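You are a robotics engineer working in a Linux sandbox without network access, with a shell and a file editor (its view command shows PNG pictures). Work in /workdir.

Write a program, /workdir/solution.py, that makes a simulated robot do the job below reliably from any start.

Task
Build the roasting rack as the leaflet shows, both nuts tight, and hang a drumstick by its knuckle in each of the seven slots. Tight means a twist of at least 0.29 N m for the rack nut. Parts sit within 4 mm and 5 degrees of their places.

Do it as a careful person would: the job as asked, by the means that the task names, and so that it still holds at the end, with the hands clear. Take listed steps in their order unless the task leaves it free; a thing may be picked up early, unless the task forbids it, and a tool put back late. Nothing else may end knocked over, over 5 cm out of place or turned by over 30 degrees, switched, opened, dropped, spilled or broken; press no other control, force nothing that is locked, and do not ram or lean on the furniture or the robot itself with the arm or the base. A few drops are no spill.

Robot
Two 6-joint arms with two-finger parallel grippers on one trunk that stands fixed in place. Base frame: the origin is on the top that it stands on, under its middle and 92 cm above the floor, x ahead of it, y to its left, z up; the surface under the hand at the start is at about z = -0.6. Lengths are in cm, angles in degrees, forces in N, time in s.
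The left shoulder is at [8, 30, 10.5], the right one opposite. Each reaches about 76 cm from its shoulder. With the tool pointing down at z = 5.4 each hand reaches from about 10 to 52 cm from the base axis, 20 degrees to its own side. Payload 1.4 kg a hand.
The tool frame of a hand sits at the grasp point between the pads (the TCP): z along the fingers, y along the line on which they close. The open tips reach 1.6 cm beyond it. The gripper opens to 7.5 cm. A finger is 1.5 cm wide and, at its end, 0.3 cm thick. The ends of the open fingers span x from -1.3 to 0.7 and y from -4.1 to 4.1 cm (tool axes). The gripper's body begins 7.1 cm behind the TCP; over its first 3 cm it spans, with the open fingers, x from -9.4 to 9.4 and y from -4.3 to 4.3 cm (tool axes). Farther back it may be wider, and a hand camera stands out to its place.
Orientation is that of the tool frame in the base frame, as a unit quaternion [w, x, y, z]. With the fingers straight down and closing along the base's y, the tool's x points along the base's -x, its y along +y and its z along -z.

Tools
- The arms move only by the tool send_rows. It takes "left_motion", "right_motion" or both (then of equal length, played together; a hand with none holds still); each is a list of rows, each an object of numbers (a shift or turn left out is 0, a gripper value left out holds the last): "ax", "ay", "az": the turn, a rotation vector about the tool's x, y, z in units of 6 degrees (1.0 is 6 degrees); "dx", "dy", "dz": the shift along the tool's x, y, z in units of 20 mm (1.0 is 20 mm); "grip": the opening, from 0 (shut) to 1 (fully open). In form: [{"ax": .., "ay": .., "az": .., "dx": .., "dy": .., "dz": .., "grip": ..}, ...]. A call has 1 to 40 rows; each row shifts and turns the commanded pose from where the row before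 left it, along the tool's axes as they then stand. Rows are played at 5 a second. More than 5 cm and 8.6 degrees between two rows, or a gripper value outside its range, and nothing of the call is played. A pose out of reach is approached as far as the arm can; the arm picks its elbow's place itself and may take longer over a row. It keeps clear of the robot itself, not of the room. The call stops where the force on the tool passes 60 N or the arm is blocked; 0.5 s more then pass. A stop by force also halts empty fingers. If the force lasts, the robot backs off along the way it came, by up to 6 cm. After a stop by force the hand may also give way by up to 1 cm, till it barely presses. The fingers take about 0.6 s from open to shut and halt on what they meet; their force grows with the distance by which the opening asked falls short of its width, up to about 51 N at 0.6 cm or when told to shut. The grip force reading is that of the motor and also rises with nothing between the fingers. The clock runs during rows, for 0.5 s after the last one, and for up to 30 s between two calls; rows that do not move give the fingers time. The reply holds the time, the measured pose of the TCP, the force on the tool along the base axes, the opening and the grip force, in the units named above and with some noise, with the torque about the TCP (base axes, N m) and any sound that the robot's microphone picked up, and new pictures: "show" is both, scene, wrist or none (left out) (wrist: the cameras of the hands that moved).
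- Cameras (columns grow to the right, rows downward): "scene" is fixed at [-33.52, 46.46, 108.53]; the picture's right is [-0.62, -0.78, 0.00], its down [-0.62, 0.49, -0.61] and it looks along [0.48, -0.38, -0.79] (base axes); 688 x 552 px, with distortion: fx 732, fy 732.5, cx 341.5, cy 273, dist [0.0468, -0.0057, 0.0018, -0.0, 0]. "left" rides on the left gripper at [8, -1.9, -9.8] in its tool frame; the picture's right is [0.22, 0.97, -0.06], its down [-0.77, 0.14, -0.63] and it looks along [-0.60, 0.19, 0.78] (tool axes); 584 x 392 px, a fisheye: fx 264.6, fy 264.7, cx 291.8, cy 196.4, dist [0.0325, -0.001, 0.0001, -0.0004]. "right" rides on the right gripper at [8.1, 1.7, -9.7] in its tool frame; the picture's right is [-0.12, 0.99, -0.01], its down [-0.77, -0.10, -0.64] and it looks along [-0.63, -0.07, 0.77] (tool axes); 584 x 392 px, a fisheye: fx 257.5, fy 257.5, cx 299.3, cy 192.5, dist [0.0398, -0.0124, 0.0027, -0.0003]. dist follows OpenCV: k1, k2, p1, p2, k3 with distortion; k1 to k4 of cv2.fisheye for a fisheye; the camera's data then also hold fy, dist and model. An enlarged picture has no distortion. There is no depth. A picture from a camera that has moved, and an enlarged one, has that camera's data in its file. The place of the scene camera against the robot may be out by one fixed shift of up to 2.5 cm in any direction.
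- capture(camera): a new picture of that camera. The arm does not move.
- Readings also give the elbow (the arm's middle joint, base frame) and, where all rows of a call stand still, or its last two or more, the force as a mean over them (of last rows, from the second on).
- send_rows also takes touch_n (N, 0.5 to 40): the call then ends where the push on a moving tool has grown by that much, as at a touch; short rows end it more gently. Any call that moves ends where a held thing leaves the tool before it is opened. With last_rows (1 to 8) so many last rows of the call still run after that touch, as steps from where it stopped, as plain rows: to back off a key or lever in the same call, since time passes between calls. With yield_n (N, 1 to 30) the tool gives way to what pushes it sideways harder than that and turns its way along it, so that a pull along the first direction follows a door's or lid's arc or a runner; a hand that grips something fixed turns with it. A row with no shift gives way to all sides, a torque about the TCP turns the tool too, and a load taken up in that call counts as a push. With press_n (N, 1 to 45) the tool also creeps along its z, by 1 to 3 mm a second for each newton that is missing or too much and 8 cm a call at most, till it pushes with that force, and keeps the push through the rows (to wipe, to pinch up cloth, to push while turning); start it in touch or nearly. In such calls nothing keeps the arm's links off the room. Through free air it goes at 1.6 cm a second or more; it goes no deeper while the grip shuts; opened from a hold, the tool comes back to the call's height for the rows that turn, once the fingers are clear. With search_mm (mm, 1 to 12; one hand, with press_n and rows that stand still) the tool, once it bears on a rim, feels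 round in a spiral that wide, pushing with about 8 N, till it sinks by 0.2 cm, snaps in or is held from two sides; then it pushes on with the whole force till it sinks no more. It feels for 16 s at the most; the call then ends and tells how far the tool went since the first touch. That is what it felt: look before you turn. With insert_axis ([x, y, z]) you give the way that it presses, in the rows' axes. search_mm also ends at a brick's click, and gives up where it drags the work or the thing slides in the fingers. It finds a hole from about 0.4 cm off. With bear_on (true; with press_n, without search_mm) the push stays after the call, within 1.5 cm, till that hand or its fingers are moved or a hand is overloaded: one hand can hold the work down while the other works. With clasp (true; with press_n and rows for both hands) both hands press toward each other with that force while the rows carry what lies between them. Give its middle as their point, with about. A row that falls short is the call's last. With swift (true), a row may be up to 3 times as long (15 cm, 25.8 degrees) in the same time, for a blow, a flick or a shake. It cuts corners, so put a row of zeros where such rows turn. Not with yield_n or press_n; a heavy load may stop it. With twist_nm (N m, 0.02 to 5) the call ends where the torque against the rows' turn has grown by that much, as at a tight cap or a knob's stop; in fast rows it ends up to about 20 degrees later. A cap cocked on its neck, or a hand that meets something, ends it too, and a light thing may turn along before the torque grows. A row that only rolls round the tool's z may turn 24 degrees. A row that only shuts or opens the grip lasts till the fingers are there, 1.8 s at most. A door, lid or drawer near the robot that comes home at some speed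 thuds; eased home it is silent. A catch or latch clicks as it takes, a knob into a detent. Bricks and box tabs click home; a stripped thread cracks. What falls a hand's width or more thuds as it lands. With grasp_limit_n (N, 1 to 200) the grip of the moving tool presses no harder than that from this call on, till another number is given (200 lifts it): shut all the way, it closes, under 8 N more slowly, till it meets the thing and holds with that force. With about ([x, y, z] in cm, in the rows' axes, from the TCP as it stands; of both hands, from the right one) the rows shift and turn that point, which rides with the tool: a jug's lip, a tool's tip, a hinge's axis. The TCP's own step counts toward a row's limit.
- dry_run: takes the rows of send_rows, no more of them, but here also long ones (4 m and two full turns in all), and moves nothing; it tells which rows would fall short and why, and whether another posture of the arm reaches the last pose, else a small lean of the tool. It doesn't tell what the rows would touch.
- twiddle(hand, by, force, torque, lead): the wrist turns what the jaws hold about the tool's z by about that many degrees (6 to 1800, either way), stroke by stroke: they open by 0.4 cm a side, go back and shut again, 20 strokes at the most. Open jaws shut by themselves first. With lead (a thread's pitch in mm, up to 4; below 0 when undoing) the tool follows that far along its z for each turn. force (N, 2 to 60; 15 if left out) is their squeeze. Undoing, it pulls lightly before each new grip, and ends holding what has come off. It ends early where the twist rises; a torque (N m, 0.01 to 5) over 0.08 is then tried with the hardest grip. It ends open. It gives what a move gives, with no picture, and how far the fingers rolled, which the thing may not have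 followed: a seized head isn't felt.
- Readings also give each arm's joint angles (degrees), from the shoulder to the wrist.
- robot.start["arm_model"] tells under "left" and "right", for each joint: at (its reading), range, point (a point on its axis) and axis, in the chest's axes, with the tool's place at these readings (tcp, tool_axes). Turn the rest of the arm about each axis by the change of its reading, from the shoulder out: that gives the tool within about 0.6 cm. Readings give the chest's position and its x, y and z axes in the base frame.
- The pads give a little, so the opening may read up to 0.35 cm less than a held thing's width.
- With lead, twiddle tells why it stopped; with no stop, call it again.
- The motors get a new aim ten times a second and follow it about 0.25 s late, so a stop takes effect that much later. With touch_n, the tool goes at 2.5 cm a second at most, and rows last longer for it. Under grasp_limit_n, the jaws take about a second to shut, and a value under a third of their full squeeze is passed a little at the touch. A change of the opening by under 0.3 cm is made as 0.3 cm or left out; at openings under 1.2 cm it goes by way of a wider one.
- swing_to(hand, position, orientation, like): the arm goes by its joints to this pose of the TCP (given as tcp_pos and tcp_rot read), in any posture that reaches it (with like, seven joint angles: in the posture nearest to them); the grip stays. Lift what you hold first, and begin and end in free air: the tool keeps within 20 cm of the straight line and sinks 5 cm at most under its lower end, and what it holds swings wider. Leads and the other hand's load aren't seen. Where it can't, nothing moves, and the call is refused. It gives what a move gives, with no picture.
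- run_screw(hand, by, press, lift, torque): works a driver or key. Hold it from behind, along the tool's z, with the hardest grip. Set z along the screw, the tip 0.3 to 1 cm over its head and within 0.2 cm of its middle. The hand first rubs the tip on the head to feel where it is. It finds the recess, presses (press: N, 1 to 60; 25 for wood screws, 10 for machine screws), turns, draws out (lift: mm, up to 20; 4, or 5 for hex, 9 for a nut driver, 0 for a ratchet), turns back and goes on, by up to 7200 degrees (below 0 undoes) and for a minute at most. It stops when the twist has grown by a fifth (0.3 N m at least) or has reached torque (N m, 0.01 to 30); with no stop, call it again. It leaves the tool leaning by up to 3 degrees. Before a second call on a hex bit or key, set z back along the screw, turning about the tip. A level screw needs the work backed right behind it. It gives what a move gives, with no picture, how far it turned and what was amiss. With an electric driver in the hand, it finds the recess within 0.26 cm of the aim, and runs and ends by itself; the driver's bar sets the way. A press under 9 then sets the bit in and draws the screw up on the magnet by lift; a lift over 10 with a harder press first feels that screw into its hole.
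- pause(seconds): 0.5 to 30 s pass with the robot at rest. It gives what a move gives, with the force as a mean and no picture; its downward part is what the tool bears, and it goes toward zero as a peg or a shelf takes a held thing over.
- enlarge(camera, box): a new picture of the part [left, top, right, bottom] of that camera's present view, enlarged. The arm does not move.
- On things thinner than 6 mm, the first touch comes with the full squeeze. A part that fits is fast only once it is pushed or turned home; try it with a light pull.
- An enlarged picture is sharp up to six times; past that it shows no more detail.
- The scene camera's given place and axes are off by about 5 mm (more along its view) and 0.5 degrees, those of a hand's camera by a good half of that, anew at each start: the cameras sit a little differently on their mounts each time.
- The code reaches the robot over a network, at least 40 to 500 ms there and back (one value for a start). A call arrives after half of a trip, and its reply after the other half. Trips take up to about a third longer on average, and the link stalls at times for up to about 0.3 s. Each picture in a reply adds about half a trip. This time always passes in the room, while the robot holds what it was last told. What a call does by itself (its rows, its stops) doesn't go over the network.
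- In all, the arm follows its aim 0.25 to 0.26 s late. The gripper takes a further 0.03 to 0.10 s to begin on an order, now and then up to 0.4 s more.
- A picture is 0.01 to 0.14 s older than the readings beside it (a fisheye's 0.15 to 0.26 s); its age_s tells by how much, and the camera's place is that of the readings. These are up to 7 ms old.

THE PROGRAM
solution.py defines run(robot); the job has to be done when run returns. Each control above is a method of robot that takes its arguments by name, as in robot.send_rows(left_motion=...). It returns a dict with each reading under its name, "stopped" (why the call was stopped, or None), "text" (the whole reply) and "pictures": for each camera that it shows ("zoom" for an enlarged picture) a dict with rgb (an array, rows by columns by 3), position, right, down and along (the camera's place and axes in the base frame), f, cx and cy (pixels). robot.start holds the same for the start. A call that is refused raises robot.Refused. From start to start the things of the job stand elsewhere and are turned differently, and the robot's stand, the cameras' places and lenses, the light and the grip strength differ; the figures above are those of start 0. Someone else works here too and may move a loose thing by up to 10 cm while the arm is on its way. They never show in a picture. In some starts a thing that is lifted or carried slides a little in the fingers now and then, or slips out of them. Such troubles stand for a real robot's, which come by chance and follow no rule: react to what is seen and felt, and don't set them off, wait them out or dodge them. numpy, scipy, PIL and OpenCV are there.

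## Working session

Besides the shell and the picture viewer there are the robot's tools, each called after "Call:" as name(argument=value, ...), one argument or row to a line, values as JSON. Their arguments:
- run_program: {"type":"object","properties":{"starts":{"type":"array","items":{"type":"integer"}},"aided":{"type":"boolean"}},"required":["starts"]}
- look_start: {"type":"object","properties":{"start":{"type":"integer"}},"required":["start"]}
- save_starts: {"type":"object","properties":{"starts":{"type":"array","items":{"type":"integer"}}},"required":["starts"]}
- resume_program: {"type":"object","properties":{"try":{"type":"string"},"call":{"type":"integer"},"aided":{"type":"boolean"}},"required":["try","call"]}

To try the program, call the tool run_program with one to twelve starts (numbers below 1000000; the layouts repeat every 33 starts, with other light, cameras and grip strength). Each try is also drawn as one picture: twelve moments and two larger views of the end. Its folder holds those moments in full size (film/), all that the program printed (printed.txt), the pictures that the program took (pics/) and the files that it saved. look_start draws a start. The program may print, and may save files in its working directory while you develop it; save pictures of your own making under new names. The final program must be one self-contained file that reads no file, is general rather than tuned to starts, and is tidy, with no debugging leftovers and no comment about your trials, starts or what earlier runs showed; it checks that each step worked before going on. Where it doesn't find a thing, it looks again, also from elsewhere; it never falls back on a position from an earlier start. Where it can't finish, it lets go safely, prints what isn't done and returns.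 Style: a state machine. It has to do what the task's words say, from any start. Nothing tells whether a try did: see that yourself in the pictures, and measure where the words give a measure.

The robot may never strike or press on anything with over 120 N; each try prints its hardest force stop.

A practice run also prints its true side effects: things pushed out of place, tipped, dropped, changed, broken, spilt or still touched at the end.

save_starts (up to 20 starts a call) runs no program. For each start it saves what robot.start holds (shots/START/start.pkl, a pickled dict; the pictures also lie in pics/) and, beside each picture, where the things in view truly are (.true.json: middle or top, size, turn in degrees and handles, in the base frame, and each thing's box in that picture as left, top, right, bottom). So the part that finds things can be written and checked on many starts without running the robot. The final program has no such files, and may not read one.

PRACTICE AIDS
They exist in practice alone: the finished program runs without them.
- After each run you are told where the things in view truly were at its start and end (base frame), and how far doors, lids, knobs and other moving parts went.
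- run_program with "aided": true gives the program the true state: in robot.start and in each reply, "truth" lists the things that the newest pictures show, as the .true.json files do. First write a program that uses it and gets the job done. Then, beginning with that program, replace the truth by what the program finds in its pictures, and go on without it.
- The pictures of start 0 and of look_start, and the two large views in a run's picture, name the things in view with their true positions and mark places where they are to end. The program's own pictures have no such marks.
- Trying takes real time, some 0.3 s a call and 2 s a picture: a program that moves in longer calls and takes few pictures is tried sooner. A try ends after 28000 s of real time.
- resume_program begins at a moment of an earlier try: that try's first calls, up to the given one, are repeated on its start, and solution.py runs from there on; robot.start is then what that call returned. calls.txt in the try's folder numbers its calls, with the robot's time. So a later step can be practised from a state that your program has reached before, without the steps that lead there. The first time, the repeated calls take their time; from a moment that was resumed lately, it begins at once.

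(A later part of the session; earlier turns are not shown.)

```bash
cd /workdir && cat src/job.py | head -520
```

```text
# ----------------------------------------------------------------- handling
SQUEEZE, EMPTY = {"post": 200, "rail": 200, "nut": 25, "knuckle": 2, "drumstick": 4}, 0.5
ENDS, RAIL_TOP, STUD_TOP = (SOCKET_X, -SOCKET_X), SOCKET_FLOOR + POST_SHOULDER + RAIL_THICKNESS, SOCKET_FLOOR + POST_LENGTH
# How far a part may be from where it is thought to be: as it lies, in the fingers, and in the rack.
LYING = {"post": (0.25, 0.25, 0.02, 0.1, 0.1, 8), "rail": (0.25, 0.25, 0.03, 0.1, 0.1, 1), "nut": (0.25, 0.25, 0.02, 0, 0, 0),
         "drumstick": (0.25, 0.25, 0.05, 0.5, 0.5, 3)}
HELD = {"post": (0.06, 0.04, 0.06, 0.3, 0.7, 0.3), "rail": (0.1, 0.05, 0.1, 0.5, 2, 0.5), "nut": (0.08, 0.05, 0.08, 0.5, 2, 0.5),
        "drumstick": (0.2, 0.05, 0.2, 3, 6, 0), "knuckle": (0.06, 0.03, 0.06, 0.5, 1, 0.5)}
BUILT = {"tray": (0.2, 0.2, 0.01, 0, 0, 0.7), "post": (0.15, 0.15, 0.1, 0.5, 0.5, 1), "rail": (0.25, 0.25, 0.02, 0.4, 0.4, 1),
         "nut": (0.15, 0.15, 0.06, 0, 0, 0), "drumstick": (0.2, 0.2, 0.03, 1, 1, 0)}


class Lost(Trouble):
    def __init__(self, part):
        super().__init__(f"the {part.kind} is not where it was")
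        self.part = part


class Hands:
    """Looking at, taking and setting down parts."""

    def __init__(self, robot):
        self.calibration = Calibration(robot.start)
        self.arms = [Arm(robot, hand, self.calibration) for hand in SIDE]
        self.room = Room(self.arms)
        self.tray = self.rail = self.scale = None

    def holder(self):
        return next((arm for arm in self.arms if arm.load), None)

    def park(self, arm):
        if norm(arm.rest - arm.aim) > 1:
            arm.sweep(self.room.route(arm, arm.rest))

    def travel(self, arm, q):
        self.park(self.room.other(arm))
        arm.sweep(self.room.route(arm, q))

    def go_to(self, arm, target):
        self.travel(arm, arm.nearest(target[None])[0])

    def inspect(self, points, side, reach, margin):
        """A wide and an enlarged picture of some points, from about that side, by the hand that can take them best."""
        target = np.reshape(points, (-1, 3)).mean(0)
        choices = [c for arm in self.arms for c in self.room.viewpoints(arm, target, side, reach)]
        if not choices:
            return []
        _, arm, q = min(choices, key=lambda c: c[0])
        self.travel(arm, q)
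        return [arm.glance(), arm.look(points, margin)]

    def move_rack(self, change):
        for part in self.room.parts:
            if part.seat is not None:
                part.T = change @ part.T

    def track(self, part, views, spread, centre=None, shape=None, guess=None):
        """Find a part anew near its place; with the tray or the fitted rail, the whole rack goes along."""
        guess = part.T if guess is None else guess
        frame = pose(p=corners_of(part.shape(), guess, self.scale).mean(0) if centre is None else centre)
        if part is self.rail:
            covers = [p.corners() for p in self.room.fitted("nut") + self.room.fitted("drumstick")]
            views = [view.without(covers) for view in views]
        fit = refit(OUTLINES[shape or part.shape()], views, guess, self.scale, frame, spread)
        if fit.support < 0.6:
            raise Lost(part)
        if part.seat == 0:
            level = [pose(turn(Z, heading(T[:3, 0])), T[:3, 3] * (1, 1, 0)) for T in (fit.T, part.T)]
            self.move_rack(level[0] @ inv(level[1]))
        part.T = fit.T

    def grips(self, arm):
        """Whether the fingers stand as far apart as what they should hold is wide."""
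        return -0.35 < arm.opening - WIDTHS[arm.by] * self.scale < 0.3

    def check_hold(self, arm, views):
        """Find the hand's load anew in its pictures; a knuckle, which may show poorly, keeps its last place if need be."""
        tool, knuckle = arm.tool(), arm.by == "knuckle"
        fit = refit(OUTLINES[arm.by], [view.carried(tool) for view in views], tool @ (arm.hold if knuckle else arm.grasped),
                    self.scale, tool @ pose(p=0.7 * Z), HELD[arm.by], (5, 1, 5, 1, 5, 1))
        if not self.grips(arm) or fit.support <= 0.45 and not knuckle:
            raise Trouble(f"the {arm.by} is not in the fingers as it should be")
        if fit.support > 0.45:
            arm.hold = inv(tool) @ fit.T

    def check_swing(self, arm, views):
        """Find how a drumstick hangs from its knuckle; tells whether it shows well."""
        if not self.grips(arm):
            raise Trouble("the knuckle is not in the fingers as it should be")
        hung = [corners_of("drumstick", p.T, self.scale * np.array([1.1, 1.1, 1])) for p in self.room.fitted("drumstick")]
        tool, views = arm.tool(), [view.without([self.rail.corners(), *hung], self.rail.T[2, 3]) for view in views]
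        T = swung(views[0], tool @ pose(p=(-0.1, 0, 0.75)), self.scale)
        pivot = T @ pose(p=KNUCKLE_MIDDLE * self.scale * Z)
        for _ in range(2):
            fit = Fit(OUTLINES["drumstick"], views, T, self.scale, pivot, HELD["drumstick"])
            T = fit.T
        show(fit, fit.guess)
        arm.hold = inv(tool) @ (T if fit.support > 0.4 else dangle(tool, arm.grasped))
        return fit.support > 0.4

    def past_load(self, arm, views):
        """The views without what the hand's load hides in them."""
        return [view.without([corners_of(arm.load.kind, view.tool @ arm.hold, self.scale)]) for view in views]

    def seize(self, plan, by):
        """Look at the part from close by and take hold of it; the pads centre it and draw it square."""
        arm, part, spread = plan.arm, plan.part, LYING[plan.part.kind]
        P('fetch', by, part.T[:3, 3], arm.hand, float(plan.merit), 'z', (part.T @ plan.grasp)[:3, 2])
        arm.grip(SPANS[by] * self.scale)
        self.go_to(arm, before(part, part.T @ plan.grasp))
        expected = part.points()
        self.track(part, [arm.look(part.corners(), 3)], spread)
        if norm(part.points() - expected).max() > 1.2:
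            raise Trouble(f"the {part.kind} has moved")
        if part.kind == "rail":
            arm.slide(shifted(part.T @ plan.grasp, 1.7 * Z))
            self.track(part, [arm.glance()], spread)
            arm.creep(shifted(part.T @ plan.grasp, 1.7 * Z))
        elif norm(part.points() - expected).max() > 0.4:
            arm.slide(before(part, part.T @ plan.grasp))
        arm.slide(part.T @ plan.grasp, 0.7)
        arm.creep(part.T @ plan.grasp)
        P('miss', (inv(part.T @ plan.grasp) @ arm.tool())[:3, 3], arm.force, 'sag', arm.sag)
        if part.kind == "drumstick":
            arm.pinch(SQUEEZE[by])
        else:
            arm.grip(0, SQUEEZE[by])
        P('open', arm.opening - WIDTHS[by] * self.scale, arm.grip_force)
        off, arm.by = inv(arm.tool()) @ part.T @ plan.grasp, by
        arm.hold = arm.grasped = pose(turn(turn_of(off) * Y), off[:3, 3] * (1, 0, 1)) @ inv(plan.grasp)
        if not self.grips(arm):
            raise Trouble(f"the fingers have missed the {by}")
        arm.load, arm.lift = part, arm.tool()[None]

    def fetch(self, plan, by):
        self.seize(plan, by)
        arm, part = plan.arm, plan.part
        part.home, arm.lift = part.T, shifted(arm.tool(), raising(part) if by == "knuckle" else np.outer(np.arange(0, 4.3, 0.6), Z))
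        arm.follow(arm.lift[1:], give=60)

    def let_go(self, arm, place):
        """Take the push off, open the fingers and draw back from the load, which should then rest at this place."""
        part, part.T = arm.load, place
        arm.send([arm.q])
        arm.grip((3.6 if arm.by == "knuckle" else SPANS[arm.by]) * self.scale, 5 if part.kind == "drumstick" else 200)
        arm.load = None
        arm.slide(before(part, arm.tool()), 0.7, give=40)

    def put_back(self, arm):
        self.go_to(arm, arm.lift[-1])
        arm.follow(arm.lift[::-1], give=60)
        self.let_go(arm, arm.load.home)

    def lose(self, part):
        if part in self.room.parts:
            self.room.parts.remove(part)
            self.room.missing.append(part)
            part.seat, part.turns, part.twists = 0 if part is self.tray else None, 0, []

    def enter(self, arm, meeting, measure, lookouts, points, press):
        """Press these points of the load on a rim and feel round till they sink in.

        meeting() is the load's pose on the rim, and the lookouts are poses in its frame; measure(views) finds the rim anew."""
        def aim(height):
            return shifted(meeting(), height * Z) @ inv(arm.hold)

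        def misses():
            return apply(arm.tool() @ arm.hold, points) - apply(meeting(), points)

        def sight():
            return [arm.glance(), arm.look([apply(T, points) for T in (meeting(), arm.tool() @ arm.hold)], 3)]

        for _ in range(4):
            views = []
            for lookout in lookouts:
                self.go_to(arm, meeting() @ lookout @ inv(arm.hold))
                views += sight()
            self.check_hold(arm, views)
            measure(self.past_load(arm, views))
            arm.slide(aim(0.6), 0.4)
            for _ in range(3):
                arm.creep(aim(0.4), apply(arm.hold, points), 0.06)
                measure(self.past_load(arm, sight()))
                P('above', misses().ravel(), 'sag', arm.sag)
                if norm(misses()[:, :2]).max() < 0.1:
                    break
            arm.bear(aim(-0.2), press - 0.2)
            for radius in (0, 0.25, 0.4, 0.55, 0.7):
                if radius:
                    arm.circle(aim(-0.2), radius, press - 0.2)
                P('circled' if radius else 'below', misses().ravel(), arm.force)
                if misses()[:, 2].mean() < -0.45 * press:
                    arm.follow([aim(-press)] * 2)
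                    P('pushed', misses().ravel(), arm.force)
                if misses()[:, 2].max() < -0.55 * press:
                    return
            arm.grasped = shifted(arm.grasped, -max(misses()[:, 2].min() + 0.1, 0) * arm.tool()[2, :3])
            arm.slide(aim(2), 0.5, give=40)
        raise Trouble(f"the {arm.load.kind} does not go in")


# ------------------------------------------------------------------ the job
# Angles of the right arm from which its camera looks over the counter; the left arm mirrors them.
SURVEY = np.array([(3, -8, 82, 84, 0, 0), (22, -12, 84, 86, -25, 60), (8, -5, 79, 86, 20, -100), (20, -12, 88, 76, 0, 20),
                   (30, 0, 74, 86, -25, 110), (38, 5, 69, 86, 25, -50), (48, 15, 59, 76, -10, 30), (55, -5, 83, 82, -30, -20),
                   (50, 12, 62, 86, 10, -112), (65, 12, 64, 86, -25, 85)], float)
COUNTS = {"rail": 1, "drumstick": 7, "post": 2, "nut": 2}
SINKING_PER_TURN, FREE_TURNS = 0.085, 4.5
MOST_TROUBLES, MOST_SEARCHES = 30, 6


class Job(Hands):
    """The state machine: each state is a method that returns the name of the next one."""

    def __init__(self, robot):
        super().__init__(robot)
        self.mirages, self.troubles = [], []
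        self.part, self.checked, self.searches, self.refusal = None, False, 0, robot.Refused

    def run(self):
        state = "rise"
        while state:
            P('STATE', state); self.state = state; checkpoint(state, self)
            try:
                state = getattr(self, state)()
            except (Trouble, self.refusal) as trouble:
                print(f"{state}: {trouble}")
                P('TROUBLE', state, trouble)
                self.troubles.append(trouble)
                state = "recover" if len(self.troubles) < MOST_TROUBLES else "finish"

    # Finding the parts
    def rise(self):
        """Lift the hands to where their cameras can look over the counter."""
        shares = np.arange(1, 11) / 10
        self.arms[0].grip(1.1)
        for arm in self.arms:
            T = arm.tool()
            pitches = turn(unit(np.cross(T[:3, 3] - foot(arm.hand), Z)), 35 * shares)
            arm.send(arm.nearest(pose(pitches @ T[:3, :3], T[:3, 3] + np.outer(shares, Z) * (25 - T[2, 3]))))
            arm.grip(1.1)
            arm.sweep([self.outlooks(arm)[0]])
        return "survey"

    @staticmethod
    def outlooks(arm):
        return SURVEY * np.where([1, 0, 0, 0, 1, 1], -SIDE[arm.hand], 1)

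    def scan(self):
        views = []
        for arm in self.arms[::-1]:
            for q in self.outlooks(arm) + self.room.random.normal(0, 3 * min(self.searches, 2), SURVEY.shape) * (1, 0, 0, 0, 0, 0):
                arm.sweep([q])
                views.append(arm.picture(*WIDE))
            arm.sweep([self.outlooks(arm)[0]])
        return views

    def survey(self):
        """Calibrate the arms on the counter, and find the parts and the tall things around them."""
        views = self.calibration.learn(self.scan())
        self.views = views
        tray = max(find_tray(views), key=lambda f: f.merit, default=None)
        if tray is None or tray.support < 0.7:
            self.searches += 1
            return "survey" if self.searches < 3 else "finish"
        self.scale, self.tray = tray.scale, Part("tray", tray.T, tray.scale)
        self.tray.seat = 0
        self.room.parts.append(self.tray)
        self.room.missing = [Part(kind, self.tray.at(0, 14, 0), self.scale) for kind, count in COUNTS.items() for _ in range(count)]
        self.rail = self.room.missing[0]
        for arm in self.arms:
            arm.rest[0] = SIDE[arm.hand] * np.clip(1.5 * (SIDE[arm.hand] * tray.T[1, 3] - 6), 0, 40)
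        self.adopt(views, "rail")
        self.adopt(views, "drumstick")
        self.room.chart(views)
        self.room.fence()
        views += self.look_round(self.tray.at(0, 14, 6)[:3, 3], 32)
        self.adopt(views, "post")
        self.adopt(views, "nut")
        return "choose"

    def look_round(self, centre, reach):
        sides = turn(Z, self.room.random.uniform(0, 120) + np.arange(3) * 120) @ (0.6, 0, 1)
        return [view for side in sides for view in self.inspect(centre, side, reach, 17)]

    def adopt(self, views, kind, strayed=False):
        """Give the missing parts of a kind the best of the free places at which the views show one."""
        def credit(fit):
            place = fit.T[:3, 3]
            doubt = 0.1 * sum(norm(place - mirage) < 1.5 for mirage in self.mirages)
            if kind in ("post", "nut"):
                doubt += 0.006 * max(min(norm(place[:2] - part.T[:2, 3]) for part in wanted) - 15, 0)
            return fit.merit - doubt - (strayed and self.room.to_surroundings(place[None], 0)[0] < 0.3)

        wanted = [p for p in self.room.missing if p.kind == kind]
        if kind == "tray":
            fits = [f for f in find_tray(views) if abs(f.scale / self.scale - 1) < 0.015 and norm((f.T - self.tray.T)[:3, 3]) < 12]
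        else:
            fits = find(views, kind, self.scale, COUNTS[kind] + 5, strayed)
        for fit in sorted(fits, key=credit, reverse=True): P('cand', kind, fit.T[:3, 3], fit.T[:3, 2], float(fit.merit), fit.support, float(credit(fit)))
        for fit in sorted([f for f in fits if f.support > 0.55 and credit(f) > 0.25], key=credit, reverse=True):
            if wanted and (kind == "tray" or self.room.overlap(wanted[0], fit.T, [self.tray] * (fit.support > 0.8)) < 0.45):
                part = wanted.pop(0)
                if kind == "tray":
                    self.move_rack(fit.T @ inv(part.T))
                part.T = fit.T
                self.room.missing.remove(part)
                self.room.parts.append(part)
                P('adopt', kind, fit.T[:3, 3], fit.T[:3, 2], float(fit.merit), fit.support)
        self.room.fence()

    def search(self):
        """Look for a missing part: where it was last, then at ever other places round the tray."""
        part, self.searches = self.room.missing[0], self.searches + 1
        if self.searches > MOST_SEARCHES:
            return "finish"
        places = [self.tray.at(*spot, 0) for spot in ((22, 6), (-22, 6), (0, 14), (0, -8))]
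        places = [part.T, *sorted(places, key=lambda T: norm((T - part.T)[:2, 3])), part.T]
        self.adopt(self.look_round(places[self.searches - 1][:3, 3] * (1, 1, 0) + 3 * Z, 32), part.kind, True)
        if part not in self.room.missing:
            self.searches = 0
        return "choose"

    def choose(self):
        """The leaflet's next step."""
        if self.room.missing:
            return "search"
        if self.room.loose("post"):
            return "stand_post"
        if self.room.loose("rail"):
            return "lay_rail"
        if not all(nut.tight() for nut in self.room.all("nut")):
            return "fit_nut"
        if self.room.loose("drumstick"):
            return "hang_drumstick"
        if not self.checked:
            return "check"
        return "reseat_drumstick" if self.askew() else "finish"

    def candidates(self, kind):
        """The arms and the parts among which to choose: just the one that is held, if there is one."""
        if self.holder() and self.holder().load.kind != kind:
            self.put_back(self.holder())
        return ([self.holder()], [self.holder().load]) if self.holder() else (self.arms, self.room.loose(kind))

    def free_seats(self, kind, seats):
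        return [seat for seat in seats if seat not in [p.seat for p in self.room.all(kind)]]

    def take(self, plan, by):
        """Settle on a plan and get its part into the hand, unless it is in the rack."""
        self.part, self.checked = plan.part, False
        if plan.merit < HOPELESS:
            self.mirages.append(plan.part.T[:3, 3])
            raise Trouble(f"no hand can move the {plan.part.kind}")
        if not plan.arm.load and plan.part.seat is None:
            self.fetch(plan, by)
        return plan.arm, plan.part, plan.goal

    def ease(self, plan, replan, enough):
        """Where a plan's merit is not enough, carry its part to where replan() does better; tells whether it did."""
        part, start, onward = plan.part, plan.part.T, []
        if plan.merit > enough or self.holder() or part.seat is not None or part.shifts > 3:
            return False
        stops = stopovers(self.room, part, self.tray)
        for part.T in stops:
            onward.append(replan().merit)
        part.T, better = start, np.greater(onward, plan.merit + 0.25)
        if not better.any():
            return False
        worth = (np.minimum(onward, enough + 0.6) - 0.03 * norm((stops - self.tray.T)[:, :2, 3]))[better]
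        carry = best(plan_carry(self.room, arm, part, stops[better], 4, worth - worth.max()) for arm in self.arms)
        P('ease', part.kind, float(plan.merit), float(max(onward)), float(carry.merit), carry.goal[:3, 3], carry.goal[:3, 2])
        if carry.merit < max(plan.merit, HOPELESS):
            return False
        arm, _, stop = self.take(carry, part.kind)
        part.shifts += 1
        self.go_to(arm, shifted(stop, 4 * Z) @ inv(arm.hold))
        self.check_hold(arm, [arm.glance()])
        arm.slide(shifted(stop, -0.3 * Z) @ inv(arm.hold), 0.5)
        self.let_go(arm, stop)
        return True

    # Building the rack
    def stand_post(self):
        tray, depth, (arms, posts) = self.tray, SOCKET_TOP - SOCKET_FLOOR, self.candidates("post")

        def plan_for(post, x):
            goals = tray.at(x, 0, SOCKET_FLOOR) @ pose(turn(Z, range(0, 360, 90)))
            return best(plan_carry(self.room, arm, post, goals, 5) for arm in arms)

        plan = best(share_out([[plan_for(post, x) for x in self.free_seats("post", ENDS)] for post in posts]))
        seat = inv(tray.T) @ plan.goal
        end = math.copysign(SOCKET_X, seat[0, 3])
        if self.ease(plan, lambda: plan_for(plan.part, end), -0.3):
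            return "choose"
        arm, post, _ = self.take(plan, "post")

        def over_floor(height):
            return shifted(tray.T @ seat, height * self.scale * Z)

        def short():
            return (arm.tool() @ arm.hold - over_floor(0))[2, 3]

        self.enter(arm, lambda: over_floor(depth), lambda views: self.track(tray, views, BUILT["tray"], over_floor(depth)[:3, 3]),
                   pose(p=np.outer((4.5, 2.5), Z)), [(0, 0, 0)], 1.1)
        arm.slide(over_floor(-1.1) @ inv(arm.hold), 0.4)
        if short() > 0.3:
            arm.circle(over_floor(short() - 0.2) @ inv(arm.hold), 0.3, 1.1)
            arm.slide(over_floor(-1.1) @ inv(arm.hold), 0.4)
        P('home', (inv(over_floor(0)) @ arm.tool() @ arm.hold)[:3, 3], arm.force)
        left = short()
        if left > depth / 2:
            raise Trouble("the post does not go home")
        post.seat = end
        self.let_go(arm, over_floor(0))
        self.track(post, [arm.look(post.points())], BUILT["post"], post.T[:3, 3])
        return "check" if left > 0.35 else "choose"

    def lay_rail(self):
        """Lay the rail on the studs with its four slots to the front, if need be by way of a rest across the tray."""
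        tray, holes, (arms, _) = self.tray, np.outer(ENDS, X * self.scale), self.candidates("rail")

        def plan_anew():
            return best(plan_carry(self.room, arm, self.rail, tray.at(0, 0, RAIL_TOP)[None], 3.5) for arm in arms)

        plan = plan_anew()
        if self.ease(plan, plan_anew, 0.1):
            return "choose"
        arm, rail, _ = self.take(plan, "rail")
        self.enter(arm, lambda: tray.at(0, 0, STUD_TOP + RAIL_THICKNESS), lambda views: self.track(tray, views, BUILT["tray"], shape="frame"),
                   [pose(p=2 * Z)], holes, 0.9)
        arm.slide(tray.at(0, 0, RAIL_TOP - 0.5) @ inv(arm.hold), 0.3)
        P('home', (apply(arm.tool() @ arm.hold, holes) - apply(tray.at(0, 0, RAIL_TOP), holes)).ravel(), arm.force)
        self.let_go(arm, tray.at(0, 0, RAIL_TOP))
        self.track(rail, [arm.look(rail.points())], (0.2, 0.2, 0.1, 1, 1, 1))
        P('rail', (inv(tray.T) @ rail.T)[:3, 3] / self.scale, turn_of(inv(tray.T) @ rail.T))
        if norm(apply(rail.T, holes) - apply(tray.at(0, 0, RAIL_TOP), holes)).max() > 0.7:
            raise Trouble("the rail is not on both studs")
        rail.seat, rail.T = 0, tray.at(0, 0, RAIL_TOP)
        return "choose"

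    def fit_nut(self):
        """Set a nut on its stud, or go on with one that is not tight yet, and turn it till it resists."""
        begun = [nut for nut in self.room.fitted("nut") if not nut.tight()]
        arms, loose = self.candidates("nut")
        end = begun[0].seat if begun else self.free_seats("nut", ENDS)[0]
        ways = {arm: [turning(self.room, arm, self.rail, end, lean) for lean in range(5, 36, 5)] for arm in arms}

        def plan_for(nuts):
            return best(plan_nut(self.room, arm, nut, ways[arm]) for arm in arms for nut in nuts)

        plan = plan_for(begun[:1] or loose)
        if self.ease(plan, lambda: plan_for([plan.part]), 0):
            return "choose"
        arm, nut, (_, grasp, high, low, brace) = self.take(plan, "nut")
        P('stroke', high, low, grasp[0, 2], None if brace is None else brace[:3, 2:].T.ravel())
        helper, (high, low) = self.room.other(arm), heading(self.rail.T[:3, 0]) + (high, low)
        if arm.load:
            self.start_nut(arm, next(p for p in self.room.all("post") if p.seat == end), high, low)
        else:
            arm.by = "nut"
            arm.grip(SPANS["nut"] * self.scale)
            self.go_to(arm, before(nut, self.round_nut(nut, low) @ grasp))
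            self.track(nut, [arm.glance(), arm.look(nut.points(), 3)], BUILT["nut"])
            arm.slide(self.round_nut(nut, low) @ grasp, 0.7)
        braced = brace is not None and self.brace(helper, self.rail.T @ brace)
        self.screw(arm, nut, grasp, high, low, (1.0 if braced else 2.6) + 0.5 * min(len(nut.twists), 2))
        arm.grip(SPANS["nut"] * self.scale)
        if braced:
            helper.slide(shifted(helper.tool(), 3 * Z), 0.7, give=40)
            self.park(helper)
        arm.slide(before(nut, arm.tool()), give=40)
        if len(nut.twists) > 9 and not nut.tight():
            raise Trouble("the nut does not get tight")
        return "check"

    def start_nut(self, arm, post, high, low):
        """Measure the stud from two sides, set the nut on it and give it a first turn."""
        nut = arm.load
        arm.hold = arm.grasped = arm.grasped @ pose(turn(Z, heading(inv(arm.grasped)[:3, 1]) - 90))

        def on_stud(yaw, height=0.0):
            return pose(turn(Z, yaw), post.at(0, 0, POST_LENGTH)[:3, 3] + height * Z)

        def measure(views):
            if (arm.tool() @ arm.hold - on_stud(0))[2, 3] > 1.2:
                self.track(self.rail, views, BUILT["rail"], on_stud(0)[:3, 3])
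                post.T = self.rail.at(post.seat, 0, SOCKET_FLOOR - RAIL_TOP)
                self.track(post, views[1::2], (0.12, 0.12, 0.05, 0, 0, 0), shape="stud")
                self.track(post, views[-1:], (0.1, 0.1, 0.01, 0, 0, 0), shape="stud")

        self.enter(arm, lambda: on_stud(high), measure, pose(turn(Z, (max(low - high, -90), 0)), 1.9 * Z), [(0, 0, 0)], 0.8)
        arm.follow(on_stud(np.linspace(high, low, 20), -0.9) @ inv(arm.hold))
        nut.seat, nut.T, nut.turns, arm.load = post.seat, on_stud(0, -0.65), (high - low) / 360, None

    def brace(self, helper, spot):
        """Bear on the rack with a hand's fingertips, so that it can't turn with a nut; tells whether there was a way."""
        helper.grip(BRACING_SPAN)
        try:
            way = self.room.route(helper, helper.nearest(shifted(spot, 3 * Z)[None])[0])
        except Trouble:
            P('NO BRACE')
            return False
        helper.sweep(way)
        helper.glance()
        helper.slide(shifted(spot, 0.5 * Z), 0.7)
        helper.creep(shifted(spot, 0.4 * Z), within=0.15)
        helper.bear(spot, 1.5)
        P('braced', (helper.tool() - spot)[:3, 3], helper.force)
        return True

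    def round_nut(self, nut, yaw, press=0.0):
        """Frames on a fitted nut's axis, a little above the rail."""
        return pose(turn(Z, yaw), (*nut.T[:2, 3], self.rail.at(nut.seat, 0, 0.4)[2, 3] - press))

    def screw(self, arm, nut, grasp, high, low, press):
        """Run a nut down stroke by stroke: lightly and fast at first, then with a firm grip, feeling the twist."""
        yaws = np.linspace(high, low, 2 + int((high - low) / 15))
```

```bash
cd /workdir && sed -n 520,760p src/job.py
```

```text
        yaws = np.linspace(high, low, 2 + int((high - low) / 15))
        for _ in range(int(12 * 360 / (high - low))):
            arm.grip(SPANS["nut"] * self.scale)
            arm.follow(self.round_nut(nut, yaws[-2::-1]) @ grasp, swift=True)
            nut.T[2, 3] = self.rail.at(nut.seat, 0, max(0.6 - SINKING_PER_TURN * nut.turns, 0))[2, 3]
            self.track(nut, [arm.glance(), arm.look(nut.points(), 3)], BUILT["nut"])
            arm.creep(self.round_nut(nut, high) @ grasp, within=0.12)
            firm = nut.turns > FREE_TURNS * self.scale
            arm.grip(0, 200 if firm else 12)
            if not self.grips(arm):
                raise Trouble("the fingers have missed the nut")
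            nut.turns += (high - low) / 360
            if not firm:
                arm.follow(self.round_nut(nut, yaws[1:], 0.4) @ grasp, swift=True)
                arm.idle_twists.append(arm.torque[2])
                P('fast', arm.opening, arm.force, arm.torque)
            elif (twist := self.wrench(arm, nut, grasp, high, low, press)) > 0.2:
                return nut.twists.append(twist)
        raise Trouble("the nut does not get tight")

    def wrench(self, arm, nut, grasp, yaw, low, press):
        """One firm stroke that bears down on the rack; it ends where the twist, which it gives, is enough or grows no more."""
        twists = [0.0, 0.0]
        arm.slide(self.round_nut(nut, yaw, press) @ grasp, 0.5)
        while yaw > low:
            yaw = max(yaw - np.interp(max(twists[-3:]), (0.05, 0.1, 0.3), (24, 10, 3)), low)
            arm.follow([self.round_nut(nut, yaw, press) @ grasp] * 2, swift=True)
            twists.append(arm.torque[2] - np.median(arm.idle_twists[-30:]))
            if max(twists) < 0.06:
                arm.idle_twists.append(arm.torque[2])
            steady = np.convolve(twists, (0.5, 0.5), "valid")
            slipping = twists[-1] < max(twists) - 0.1 or steady[-3:].max() < steady[:-3].max(initial=0) + 0.02
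            if steady[-1] > TWIST_AIM or steady.max() > 0.2 and slipping:
                break
        P('wrench', float(nut.turns), np.array(twists[2:]), float(np.median(arm.idle_twists[-30:])), arm.opening, arm.force, self.room.other(arm).hand, arm.reply[self.room.other(arm).hand + '_wrist_force'])
        arm.send([arm.q])
        return steady.max()

    # Hanging the drumsticks
    def hang_drumstick(self):
        """Share the loose drumsticks out among the free slots, and hang one in the first open row."""
        rail, slots, arm = self.rail, self.free_seats("drumstick", SLOTS), self.holder()
        row = [slot for slot in slots if slot[1] == slots[0][1]]
        ways = {(arm, slot): hanging_ways(self.room, arm, rail, slot) for arm in self.arms for slot in slots}
        if arm:
            slot = max(row, key=lambda slot: ways[arm, slot][2].max())
        else:
            table = [plan_drumstick(self.room, part, slots, ways) for part in self.room.loose("drumstick")]
            plan = best(plan for plan in share_out(table, [1.1 if slot in row else 1 for slot in slots]) if plan.goal in row)
            if self.ease(plan, lambda: plan_drumstick(self.room, plan.part, [plan.goal], ways)[0], -0.1):
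                return "choose"
            arm, _, slot = self.take(plan, "knuckle")
        tool, views = self.bring_upright(arm, slot)
        self.track(rail, self.past_load(arm, views), BUILT["rail"], knuckle_spot(rail, slot, 0, 0))
        arm.slide(self.over_slot(arm, tool, slot, *HANGING_WAY[1]), 0.7)
        views = self.sight_knuckle(arm)
        self.check_hold(arm, views)
        self.track(rail, self.past_load(arm, views), BUILT["rail"], knuckle_spot(rail, slot, 0, 0))
        arm.creep(self.over_slot(arm, tool, slot, *HANGING_WAY[1]))
        lowest = max(-0.05 - lowest_tip(inv(rail.T) @ self.over_slot(arm, tool, slot, 0, 0), arm.opening), 0) / self.scale
        arm.slide(self.over_slot(arm, tool, slot, 0, min(lowest + 0.7, HANGING_WAY[1][1])), 0.4)
        self.set_down_knuckle(arm, tool, slot, lowest)
        return "choose"

    def bring_upright(self, arm, slot):
        """Bring the drumstick before its slot; gives the tool's turn at which it hangs straight, and pictures from there.

        Where it sticks at a slant that the hand can't make up for, the hand leans till the weight turns it between the pads."""
        yaw, lean, merit = hanging_ways(self.room, arm, self.rail, slot)
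        lag, reached = 0, None
        for _ in range(9):
            views = self.sight_knuckle(arm)
            clear = self.check_swing(arm, views)
            straight = lean_of(arm.hold[:3, 2])
            lag, amiss = max(lag, abs(straight - lean_of(arm.tool()[2, :3]))), abs(lean - straight)
            k = np.argmax(merit - amiss / 150 - 0.7 * (amiss > 3) + (0.25 if clear else -0.25) * (yaw == reached)
                          + self.room.whim(arm.load, len(merit)) / 3)
            tool = plumb(yaw[k], arm.hold[:3, 2])
            P('upright', float(straight), 'slant', float(straight - lean_of(arm.tool()[2, :3])), 'tilt', float(arm.hold[1, 2]), 'way', float(yaw[k]), lean[k], float(merit[k]), arm.grip_force, apply(arm.hold, KNUCKLE_MIDDLE * self.scale * Z))
            if amiss[k] > 3:
                self.lean_over(arm, lean[k] + math.copysign(lag, lean[k] - straight))
                lag, reached = 0, None
            elif clear and yaw[k] == reached:
                return tool, views
            else:
                # With the camera on the rail's side, the meat shows only from higher up and farther out.
                hidden = np.clip(-slot[1] * tool[:3, 0] @ self.rail.T[:3, 1], 0, 1)
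                arm.squeeze, reached = 5, yaw[k]
                self.go_to(arm, self.over_slot(arm, tool, slot, *HANGING_WAY[0] + hidden * np.array([0.9, 3.1])))
        raise Trouble("the drumstick does not hang straight")

    def lean_over(self, arm, lean):
        """Go to the nearest pose in free air in which the hand leans so far."""
        for spread in (0.3, 0.6, 1, 1, 1.5, 1.5):
            tool, aside = arm.tool(), self.room.random.normal(0, spread, (1000, 4))
            q, _ = self.room.roomy(arm, leaning(heading(tool[:3, 1]) - 90 + 120 * aside[:, 3], lean, tool[:3, 3] + 15 * aside[:, :3], TIP))
            if len(q):
                return self.travel(arm, q[effort(q, arm.aim).argmin()])
        raise Trouble("there is no room to lean the hand")

    def over_slot(self, arm, tool, slot, out, up):
        """The pose, turned like this tool, that puts the held knuckle so far out of its slot and above the rail.
        It allows for the knuckle's slipping toward the camera's side as the fingers open."""
        spot = knuckle_spot(self.rail, slot, out - 0.2 * slot[1] * tool[:3, 0] @ self.rail.T[:3, 1], up)
        return shifted(tool, spot - apply(tool @ arm.hold, KNUCKLE_MIDDLE * self.scale * Z))

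    @staticmethod
    def sight_knuckle(arm):
        return [arm.glance(), arm.look((arm.tool() @ arm.hold)[:3, 3] - Z, 4)]

    def set_down_knuckle(self, arm, tool, slot, up):
        part, target = arm.load, self.over_slot(arm, tool, slot, 0, up)
        arm.slide(target, 0.3)
        arm.creep(target, within=0.15, tries=2)
        self.check_hold(arm, self.sight_knuckle(arm))
        P('held', arm.opening, float(up), apply(arm.hold, KNUCKLE_MIDDLE * self.scale * Z), 'at', apply(inv(self.rail.T), (arm.tool() @ arm.hold)[:3, 3]) / self.scale - (slot[0], 0, 0))
        if norm((self.over_slot(arm, arm.tool(), slot, 0, up) - arm.tool())[:3, 3] * (1, 1, 0.6)) > 0.5:
            arm.slide(self.over_slot(arm, tool, slot, *HANGING_WAY[0]), 0.5)
            raise Trouble("the drumstick does not go into its slot")
        part.seat = slot
        self.let_go(arm, self.place_of(part))
        self.track(part, [arm.look(part.T[:3, 3], 4)], BUILT["drumstick"])
        P('hung', slot, apply(inv(self.rail.T), part.T[:3, 3]) / self.scale - (slot[0], 0, 0))

    def place_of(self, drumstick):
        return self.rail.at(drumstick.seat[0], drumstick.seat[1] * HANGING_PLACE, 0)

    def askew(self):
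        """The hanging drumsticks that have crept toward their slots' mouths."""
        return [p for p in self.room.fitted("drumstick") if (inv(self.place_of(p)) @ p.T)[1, 3] * p.seat[1] > 0.32 + 0.05 * p.failures]

    def reseat_drumstick(self):
        part, plans = self.askew()[0], []
        for arm in self.arms:
            yaw, lean, merit = hanging_ways(self.room, arm, self.rail, part.seat, [part])
            k = (merit + self.room.whim(part, len(merit))).argmax()
            pick = leaning(yaw[k], lean[k], part.at(0, 0, KNUCKLE_MIDDLE)[:3, 3], tip_depth(0.45, lean[k]))
            plans.append(Plan(merit[k], arm, part, inv(part.T) @ pick, part.seat))
        arm, _, slot = self.take(best(plans), "knuckle")
        self.seize(best(plans), "knuckle")
        part.seat, part.failures = None, part.failures + 1
        self.set_down_knuckle(arm, arm.tool(), slot, 0.05)
        return "choose"

    # Checking, recovering and ending
    def check(self):
        """Look over the rack from several sides, and find each of its topmost parts anew."""
        topped = self.rail.seat is not None
        base, height = (self.rail, RAIL_TOP) if topped else (self.tray, RAIL_TOP / 2)
        views = [view for x in (-9, 9) for side in (-0.6 * X, 0.2 * X)
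                 for view in self.inspect(self.tray.at(x, 0, height)[:3, 3], Z + side, 22, 9)]
        if not self.find_rack(base, views):
            self.lose(self.tray if self.room.fitted("nut") else base)
            return "choose"
        for part in self.room.fitted("nut") + self.room.fitted("drumstick") if topped else self.room.fitted("post"):
            try:
                self.track(part, best_views(views, part.corners()), np.maximum(BUILT[part.kind], (0, 0, 0.2, 0, 0, 0)))
            except Lost:
                self.lose(part)
            P('seen', part.kind, part.seat, (inv(base.T) @ part.T)[:3, 3] / self.scale)
            if part.kind == "post" and part.T[2, 3] > SOCKET_FLOOR + 0.3:
                part.seat = None
            if part.tight() and (inv(base.T) @ part.T)[2, 3] > 0.3:
                part.twists = []
                raise Trouble("a nut is stuck above the rail")
        self.checked = True
        return "choose"

    def find_rack(self, base, views):
        """Find the tray or the fitted rail at its place or, if the rack has slid, anywhere in the views."""
        def guesses():
            yield base.T
            for T in level_matches(views, OUTLINES[base.kind], pose(p=base.T[2, 3] * Z), self.scale, 1):
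                yield T @ pose(turn(Z, 180 * (T[:3, 0] @ base.T[:3, 0] < 0)))

        for guess in guesses():
            with contextlib.suppress(Lost):
                self.track(base, views, BUILT[base.kind], guess=guess)
                return True
        return False

    def recover(self):
        """Note what is lost, open empty hands, draw up from what they are close to, and put back what will not go in."""
        if self.tray is None:
            return "survey" if len(self.troubles) < 3 else "finish"
        lost = getattr(self.troubles[-1], "part", None)
        if lost and lost.seat is None:
            self.mirages.append(lost.T[:3, 3])
            self.lose(lost)
        if self.part:
            self.part.failures += 1
        for arm in self.arms:
            if arm.load:
                arm.wait(4)
                if arm.opening < EMPTY:
                    arm.load.T = arm.tool()
                    self.lose(arm.load)
                    arm.load = None
            if not arm.load and arm.span == 0:
                arm.grip(min(arm.opening + 1.6, FULL_OPENING))
            lacking = 2 - self.room.clearance(arm, arm.q[None])[0]
            if lacking > 0 and not (arm.load and arm.by == "knuckle"):
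                with contextlib.suppress(Trouble):
                    arm.slide(shifted(arm.tool(), max(lacking, 4) * Z), 0.7, give=60)
        arm = self.holder()
        if arm and (arm.load.failures % 3 == 2 or arm.by == "drumstick" or not self.grips(arm)):
            self.put_back(arm)
        elif not arm and self.part and self.part.seat is None and self.part.failures % 3 == 2:
            self.lose(self.part)
        return "check" if lost and lost.seat is not None else "choose"

    def finish(self):
        """Set down what is still held, take the hands clear and tell what isn't done."""
        for arm in self.arms:
            with contextlib.suppress(Trouble):
                if arm.load:
                    self.put_back(arm)
                if self.tray:
                    self.park(arm)
        placed = collections.Counter(p.kind for p in self.room.parts if p.seat is not None and (p.kind != "nut" or p.tight()))
        left = [f"{count - placed[kind]} of {count} {kind}(s)" for kind, count in COUNTS.items() if placed[kind] < count]
        left += ["the last check"] * (not left and (not self.checked or bool(self.room.missing or self.askew())))
        print("Not done: " + ", ".join(left) if left else "Done: the rack is built and loaded.")


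def run(robot):
    Job(robot).run()
```

```bash
cd /workdir && cat src/arm.py src/kin.py
```

```text
# --------------------------------------------------------------------- arms
class Trouble(Exception):
    """A step did not go as planned."""


FULL_OPENING = 7.5
FRICTION, STIFFNESS = np.array([0.15, 0.55, 0.52, 0.35, 0.3, 0.27]), np.array([80, 80, 75, 10, 10, 10])
FINGER_BALLS = np.array([(x, y, z, r) for y, z, r, xs in (
    (0.15, 1.2, 0.4, (-0.6, 0.3)), (0.45, 0, 0.55, (-1.3, 0.2)), (0.85, -1.5, 0.9, (-2.7, -1.4, -0.1)),
    (1.4, -3.3, 1.4, (-4.4, -2.5, -0.6)), (1.8, -5.3, 1.8, (-7, -4, -1))) for x in xs])
HAND_BALLS = np.array([(*p, 1.9) for p in ring(3.3, 7, (-4.4, 0, -8))] + [(-4.4, 0, z, 3.3) for z in (-10, -14, -18)])
N_HAND_BALLS = 2 * len(FINGER_BALLS) + len(HAND_BALLS) + 3
LINK_BALLS = {1: np.array([(0, 0, z, 4.5) for z in (17, 24)]),
              2: np.array([(x, 0, 5.5, 4.2) for x in (2, 8, 14, 20, 24.5)]),
              3: np.array([(0, 0, -6, 4.5), (4, 0, -6, 4.0), (-4, 0, -6, 4.0)])}
WIDE = (0, -0.85), 1.1


def dangle(tool, hold):
    """The pose into which a drumstick swings when its knuckle is held lightly."""
    y, knuckle = tool[..., :3, 1], (tool @ hold @ (0, 0, KNUCKLE_MIDDLE, 1))[..., :3]
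    x = unit(np.cross(y, Z))
    return pose(np.stack([x, y, np.cross(x, y)], -1), knuckle - KNUCKLE_MIDDLE * np.cross(x, y))


class Arm:
    """One arm. Its joint angles are those of the motors; its poses are the true ones."""

    def __init__(self, robot, hand, calibration):
        self.robot, self.hand, self.calibration = robot, hand, calibration
        self.lens, self.reply = robot.start["pictures"][hand], robot.start
        self.aim = self.sent = self.q
        self.span, self.squeeze, self.sag, self.play = FULL_OPENING, 200, np.zeros(6), np.zeros(6)
        self.load = self.by = self.hold = self.grasped = self.lift = self.wide = None
        self.rest, self.idle_twists = np.array([0.0, -20, 84, 86, 0, 0]), [0.06]

    @property
    def q(self):
        return inverse(self.hand, read_pose(self.reply, self.hand))

    @property
    def opening(self):
        return self.reply[self.hand + "_opening"]

    @property
    def grip_force(self):
        return self.reply[self.hand + "_finger_force"]

    @property
    def force(self):
        return np.array(self.reply.get(self.hand + "_mean force") or self.reply[self.hand + "_wrist_force"])

    @property
    def torque(self):
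        return np.array(self.reply[self.hand + "_ft_torque"])

    def tool(self, q=None):
        """The tool's pose at these angles, or where it stands."""
        q = self.q if q is None else q
        true = q + self.calibration.offset(self.hand, q) + self.play
        return shifted(forward(self.hand, true), self.calibration.stand(self.hand))

    def angles(self, poses):
        q = inverse(self.hand, shifted(poses, -self.calibration.stand(self.hand))) - self.play
        return q - self.calibration.offset(self.hand, q - self.calibration.offset(self.hand, q))

    def nearest(self, poses, give=15):
        """Joint angles along poses; at a joint's limit the tool keeps its place and turns by up to so many degrees."""
        def misfit(q, target):
            off = inv(target) @ self.tool(q)
            return np.r_[60 * off[:3, 3], turn_of(off) * (1.4, 1, 1)]

        path = np.vstack([self.aim, self.angles(poses)])
        for k in np.nonzero(slack(path[1:]) < 0)[0]:
            guess = np.clip(path[k + 1] if slack(path[k + 1]) > -30 else path[k], LOW, HIGH)
            fit = optimize.least_squares(misfit, guess, bounds=(LOW, HIGH), args=(poses[k],), ftol=1e-3, max_nfev=25)
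            if norm(fit.fun) > give:
                raise Trouble("a pose is out of reach")
            path[k + 1] = fit.x
        return path[1:]

    def balls(self, q, span=None):
        """Centres and radii of balls over the fingers (tips first), hand and links; with no span given also over the load."""
        load = self.load if span is None else None
        finger = FINGER_BALLS + (0, (max(self.span, self.opening) if span is None else span) / 2, 0, 0)
        eye = self.calibration.camera(self.hand)[:3, 3]
        hand = [np.stack([finger, finger * (1, -1, 1, 1)], 1).reshape(-1, 4), HAND_BALLS,
                np.c_[np.linspace(eye + (0.8, 0, -0.7), (2, 0, -12.5), 3), [1.6, 1.4, 1.4]]]
        if load:
            hand.append(np.c_[apply(self.hold, load.balls[:, :3]), load.balls[:, 3]])
        frames, groups = chain(self.hand, q + self.calibration.offset(self.hand, q)), {6: np.vstack(hand), **LINK_BALLS}
        centres = [g[:, :3] @ frames[k][..., :3, :3].swapaxes(-1, -2) + frames[k][..., None, :3, 3] for k, g in groups.items()]
        radii = [g[:, 3] for g in groups.values()]
        if load and self.by == "knuckle":
            hanging = dangle(frames[6], self.hold)
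            centres.append(load.balls[:, :3] @ hanging[..., :3, :3].swapaxes(-1, -2) + hanging[..., None, :3, 3])
            radii.append(load.balls[:, 3])
        return np.concatenate(centres, -2) + self.calibration.stand(self.hand), np.concatenate(radii)

    def send(self, path, span=None, lead=0.0, swift=False):
        """Play a row for each of these joint angles, led by so many degrees; the first row sets the fingers' span."""
        orders = np.vstack([self.sent, np.clip(path + self.sag + lead, LOW - 1.5, HIGH + 1.5)])
        poses, longest = forward(self.hand, orders), np.array([4.8, 8.3]) * (3 if swift else 1)
        poses = np.concatenate([poses[:1]] + [line(a, b, *longest) for a, b in zip(poses, poses[1:])])
        steps = inv(poses[:-1]) @ poses[1:]
        rows = [dict(zip(("ax", "ay", "az", "dx", "dy", "dz"), map(float, r)))
                for r in np.c_[turn_of(steps) / 6, steps[:, :3, 3] / 2]]
        if span is not None:
            self.span, rows[0]["grip"] = span, float(np.clip(span / FULL_OPENING, 0, 1))
        self.wide = None
        for first in range(0, len(rows), 40):
            self.reply = self.robot.send_rows(swift=swift, grasp_limit_n=self.squeeze,
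                                              **{self.hand + "_motion": rows[first:first + 40]})
            why = self.reply["stopped"] or "out of reach" in self.reply["text"] and "the arm fell short"
            if why:
                self.start_afresh()
                raise Trouble(why)
        self.aim, self.sent = np.array(path[-1]), orders[-1]

    def start_afresh(self):
        """After a call that ended early, make the pose that is read the one from which the next rows start."""
        self.aim = self.sent = self.q
        with contextlib.suppress(self.robot.Refused):
            self.reply = self.robot.swing_to(hand=self.hand, position=self.reply[self.hand + "_tcp_pos"],
                                             orientation=self.reply[self.hand + "_tcp_rot"])

    def wait(self, rows=2):
        self.send([self.aim] * rows, lead=self.sent - self.aim - self.sag)

    def grip(self, span, squeeze=200):
        self.squeeze = squeeze
        self.send([self.aim], span, self.sent - self.aim - self.sag)

    def pinch(self, squeeze):
        """Shut the fingers lightly. They keep the force of their first touch, so it may take some goes from close by."""
        self.grip(0, 1)
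        for gap in (0.38, 0.35, 0.41) * 3:
            if self.grip_force > squeeze + 1.4:
                self.grip(self.opening + gap, 1)
                self.grip(0, 1)
        self.squeeze = squeeze

    def sweep(self, way):
        """Go through joint angles, starting and ending each stretch softly."""
        corners, path, speed = np.vstack([self.aim, way]), [], 2.5 if self.load else 4.0
        for a, b in zip(corners, corners[1:]):
            poses = forward(self.hand, np.linspace(a, b, 9))
            steps = inv(poses[:-1]) @ poses[1:]
            length = np.maximum(norm(steps[:, :3, 3]), norm(turn_of(steps)) / 1.8).sum()
            pace = np.minimum(np.arange(1, math.ceil(length / speed) + 3), 3.0)
            pace = np.cumsum(np.minimum(pace, pace[::-1]))
            path.append(a + np.outer(pace / pace[-1], b - a))
        self.play = np.zeros(6)
        self.send(np.vstack(path))

    def follow(self, poses, swift=False, give=15, press=0.0):
        """Go through poses, each joint led by what its friction holds it back.

        To press, the joints are led so that the tool would sink by so many cm and pushes straight down where it can't."""
        path = self.nearest(np.asarray(poses), give)
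        moved = path - np.vstack([[self.q] * 3, path])[:-3]
        rise = (forward(self.hand, path[:, None] + np.eye(6) / 2) - forward(self.hand, path[:, None] - np.eye(6) / 2))[..., 2, 3]
        bearing = rise / STIFFNESS * (-press / (rise ** 2 / STIFFNESS).sum(1))[:, None]
        self.send(path, lead=FRICTION * np.tanh(moved / 0.15) + bearing, swift=swift)

    def slide(self, target, step=1.0, give=15):
        self.follow(line(self.tool(self.aim), target, step), give=give)

    def bear(self, target, press):
        self.slide(target, 0.2)
        self.follow([target] * 4, press=press * np.arange(1, 5) / 4)

    def circle(self, centre, radius, press):
        self.follow(shifted(centre, [*ring(radius, 10, 0)[np.arange(11) % 10], (0, 0, 0)]), press=press)

    def creep(self, target, points=(0, 0, 0), within=0.08, tries=4):
        """Work against sag and friction until the readings put these points of the tool on the target."""
        for _ in range(tries):
            if norm((apply(self.tool(), points) - apply(target, points)) * (1, 1, 0.6)).max() < within:
                break
            self.follow([target])
            self.sag = np.clip(self.sag + 0.4 * (self.aim - self.q), -1, 1)

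    def picture(self, centre, half):
        reply = self.robot.enlarge(camera=self.hand, box=zoom_box(self.lens, centre, half))
        return self.calibration.view(reply["pictures"]["zoom"], self.hand, self.opening)

    def glance(self):
        """A wide picture from where the hand stands; it also tells the joints' play."""
        if self.wide is None:
            self.wide = self.picture(*WIDE)
            self.calibration.locate(self.wide)
            self.play = self.wide.play
        return self.wide

    def look(self, points, margin=1.0):
        """A picture that is enlarged on these points."""
        wide = self.glance()
        seen = apply(inv(wide.T), np.reshape(points, (-1, 3)))
        depth = np.maximum(seen[:, 2:], 0.45 * norm(seen)[:, None])
        lo, hi = ((seen[:, :2] - margin) / depth).min(0), ((seen[:, :2] + margin) / depth).max(0)
        hi[1] = max(hi[1], 2 * WIDE[0][1] - lo[1])
        view = self.picture((lo + hi) / 2, np.clip((hi - lo).max() / 2, 0.25, 1.4))
        self.calibration.place(view, wide.play)
        view.doubt = wide.doubt
        return view
import collections
import contextlib
import copy
import math

import cv2
import numpy as np
from scipy import linalg, ndimage, optimize, spatial
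from scipy.spatial.transform import Rotation

# ---------------------------------------------------------------- geometry
X, Y, Z = np.eye(3)
DOWN = np.diag([-1.0, 1.0, -1.0])


def norm(v):
    return np.linalg.norm(v, axis=-1)


def unit(v):
    return np.asarray(v, float) / np.maximum(norm(v), 1e-12)[..., None]


def turn(axis, angle=1.0):
    """Rotation matrices of the rotation vectors axis * angle, in degrees."""
    w = np.radians(np.asarray(axis, float) * np.asarray(angle, float)[..., None])
    return Rotation.from_rotvec(w.reshape(-1, 3)).as_matrix().reshape(w.shape + (3,))


def turn_of(R):
    return np.degrees(Rotation.from_matrix(R[..., :3, :3]).as_rotvec())


def pose(R=np.eye(3), p=(0, 0, 0)):
    T = np.zeros(np.broadcast_shapes(R.shape[:-2], np.shape(p)[:-1]) + (4, 4))
    T[..., :3, :3], T[..., :3, 3], T[..., 3, 3] = R[..., :3, :3], p, 1
    return T


def inv(T):
    return np.linalg.inv(T)


def apply(T, points):
    return np.asarray(points, float) @ T[:3, :3].T + T[:3, 3]


def shifted(T, d):
    return pose(T, T[..., :3, 3] + d)


def wrap(angle, period=360.0):
    return (angle + period / 2) % period - period / 2


def heading(v):
    return np.degrees(np.arctan2(v[..., 1], v[..., 0]))


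def combinations(*values):
    """Every combination of the given values, as one flat array for each."""
    return [a.ravel() for a in np.meshgrid(*values, indexing="ij")]


def line(A, B, step=1.0, step_deg=5.0):
    """Poses from A, which is left out, straight to B."""
    w, d = turn_of(inv(A) @ B), B[:3, 3] - A[:3, 3]
    shares = np.linspace(0, 1, 1 + max(1, math.ceil(norm(d) / step), math.ceil(norm(w) / step_deg)))[1:]
    return pose(A[:3, :3] @ turn(w, shares), A[:3, 3] + d * shares[:, None])


# -------------------------------------------------------------- kinematics
UPPER, FORE, FORE_RISE = 26.4, math.hypot(24.5, 6.0), math.atan2(6.0, 24.5)
WRIST_DROP, WRIST_TO_TCP = 7.4, np.array([4.4, 0.0, 16.63])
JOINT_AXES = (2, 1, 1, 1, 0, 2)
SIDE = {"left": 1.0, "right": -1.0}
LOW = np.array([-145.0, -50.0, 28.0, -88.0, -88.0, -118.0])
HIGH = np.array([145.0, 115.0, 160.0, 88.0, 88.0, 118.0])


def foot(hand):
    return np.array([6.0, 30.0 * SIDE[hand], 10.5])


def chain(hand, q):
    """Frames at the six joints and the tool, for angles (azimuth, shoulder, elbow, pitch, sway, roll)."""
    angles = np.radians(np.asarray(q) - (0, 0, 90, 90, 0, 0))
    offsets = (foot(hand), (2, 0, 0), (0, 0, UPPER), (24.5, 0, 6), (0, 0, -WRIST_DROP), (0, 0, 0))
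    T, frames = np.eye(4), []
    for k, (offset, axis) in enumerate(zip(offsets, JOINT_AXES)):
        step = np.zeros(angles.shape[:-1] + (4, 4)) + pose(p=offset)
        a, b, sine = (axis + 1) % 3, (axis + 2) % 3, np.sin(angles[..., k])
        step[..., a, a] = step[..., b, b] = np.cos(angles[..., k])
        step[..., b, a], step[..., a, b] = sine, -sine
        T = T @ step
        frames.append(T)
    return frames + [T @ pose(DOWN, DOWN @ WRIST_TO_TCP)]


def forward(hand, q):
    return chain(hand, q)[-1]


def inverse(hand, T):
    """Joint angles for tool poses, whatever the limits; not a number beyond the arm's length."""
    w = T[..., :3, 3] - T[..., :3, :3] @ WRIST_TO_TCP - foot(hand)
    M = turn(Z, -heading(w)) @ T[..., :3, :3] @ DOWN
    pitch = np.arctan2(M[..., 0, 2], M[..., 2, 2])
    sway, roll = -np.arcsin(np.clip(M[..., 1, 2], -1, 1)), np.arctan2(M[..., 1, 0], M[..., 1, 1])
    r, h = norm(w[..., :2]) - 2 + WRIST_DROP * np.sin(pitch), w[..., 2] + WRIST_DROP * np.cos(pitch)
    cosine = (r * r + h * h - UPPER ** 2 - FORE ** 2) / (2 * UPPER * FORE)
    bend = np.arccos(np.where(abs(cosine) < 0.985, cosine, np.nan))
    shoulder, elbow = np.arctan2(r, h) - np.arctan2(FORE * np.sin(bend), UPPER + FORE * cosine), bend + FORE_RISE
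    return np.degrees(np.stack([np.radians(heading(w)), shoulder, elbow, pitch + math.pi - shoulder - elbow, sway, roll], -1))


def slack(q):
    """Degrees left to the nearest joint limit; below zero where the angles are out of reach."""
    return np.nan_to_num(np.minimum(q - LOW, HIGH - q).min(-1), nan=-90.0)


def effort(a, b):
    """Roughly how far the arm has to move between joint angles."""
    return norm((a - b) * (0.8, 0.8, 0.7, 0.5, 0.4, 0.25))


def read_pose(reply, hand):
    w, x, y, z = reply[hand + "_tcp_rot"]
    return pose(Rotation.from_quat([x, y, z, w]).as_matrix(), reply[hand + "_tcp_pos"])
```

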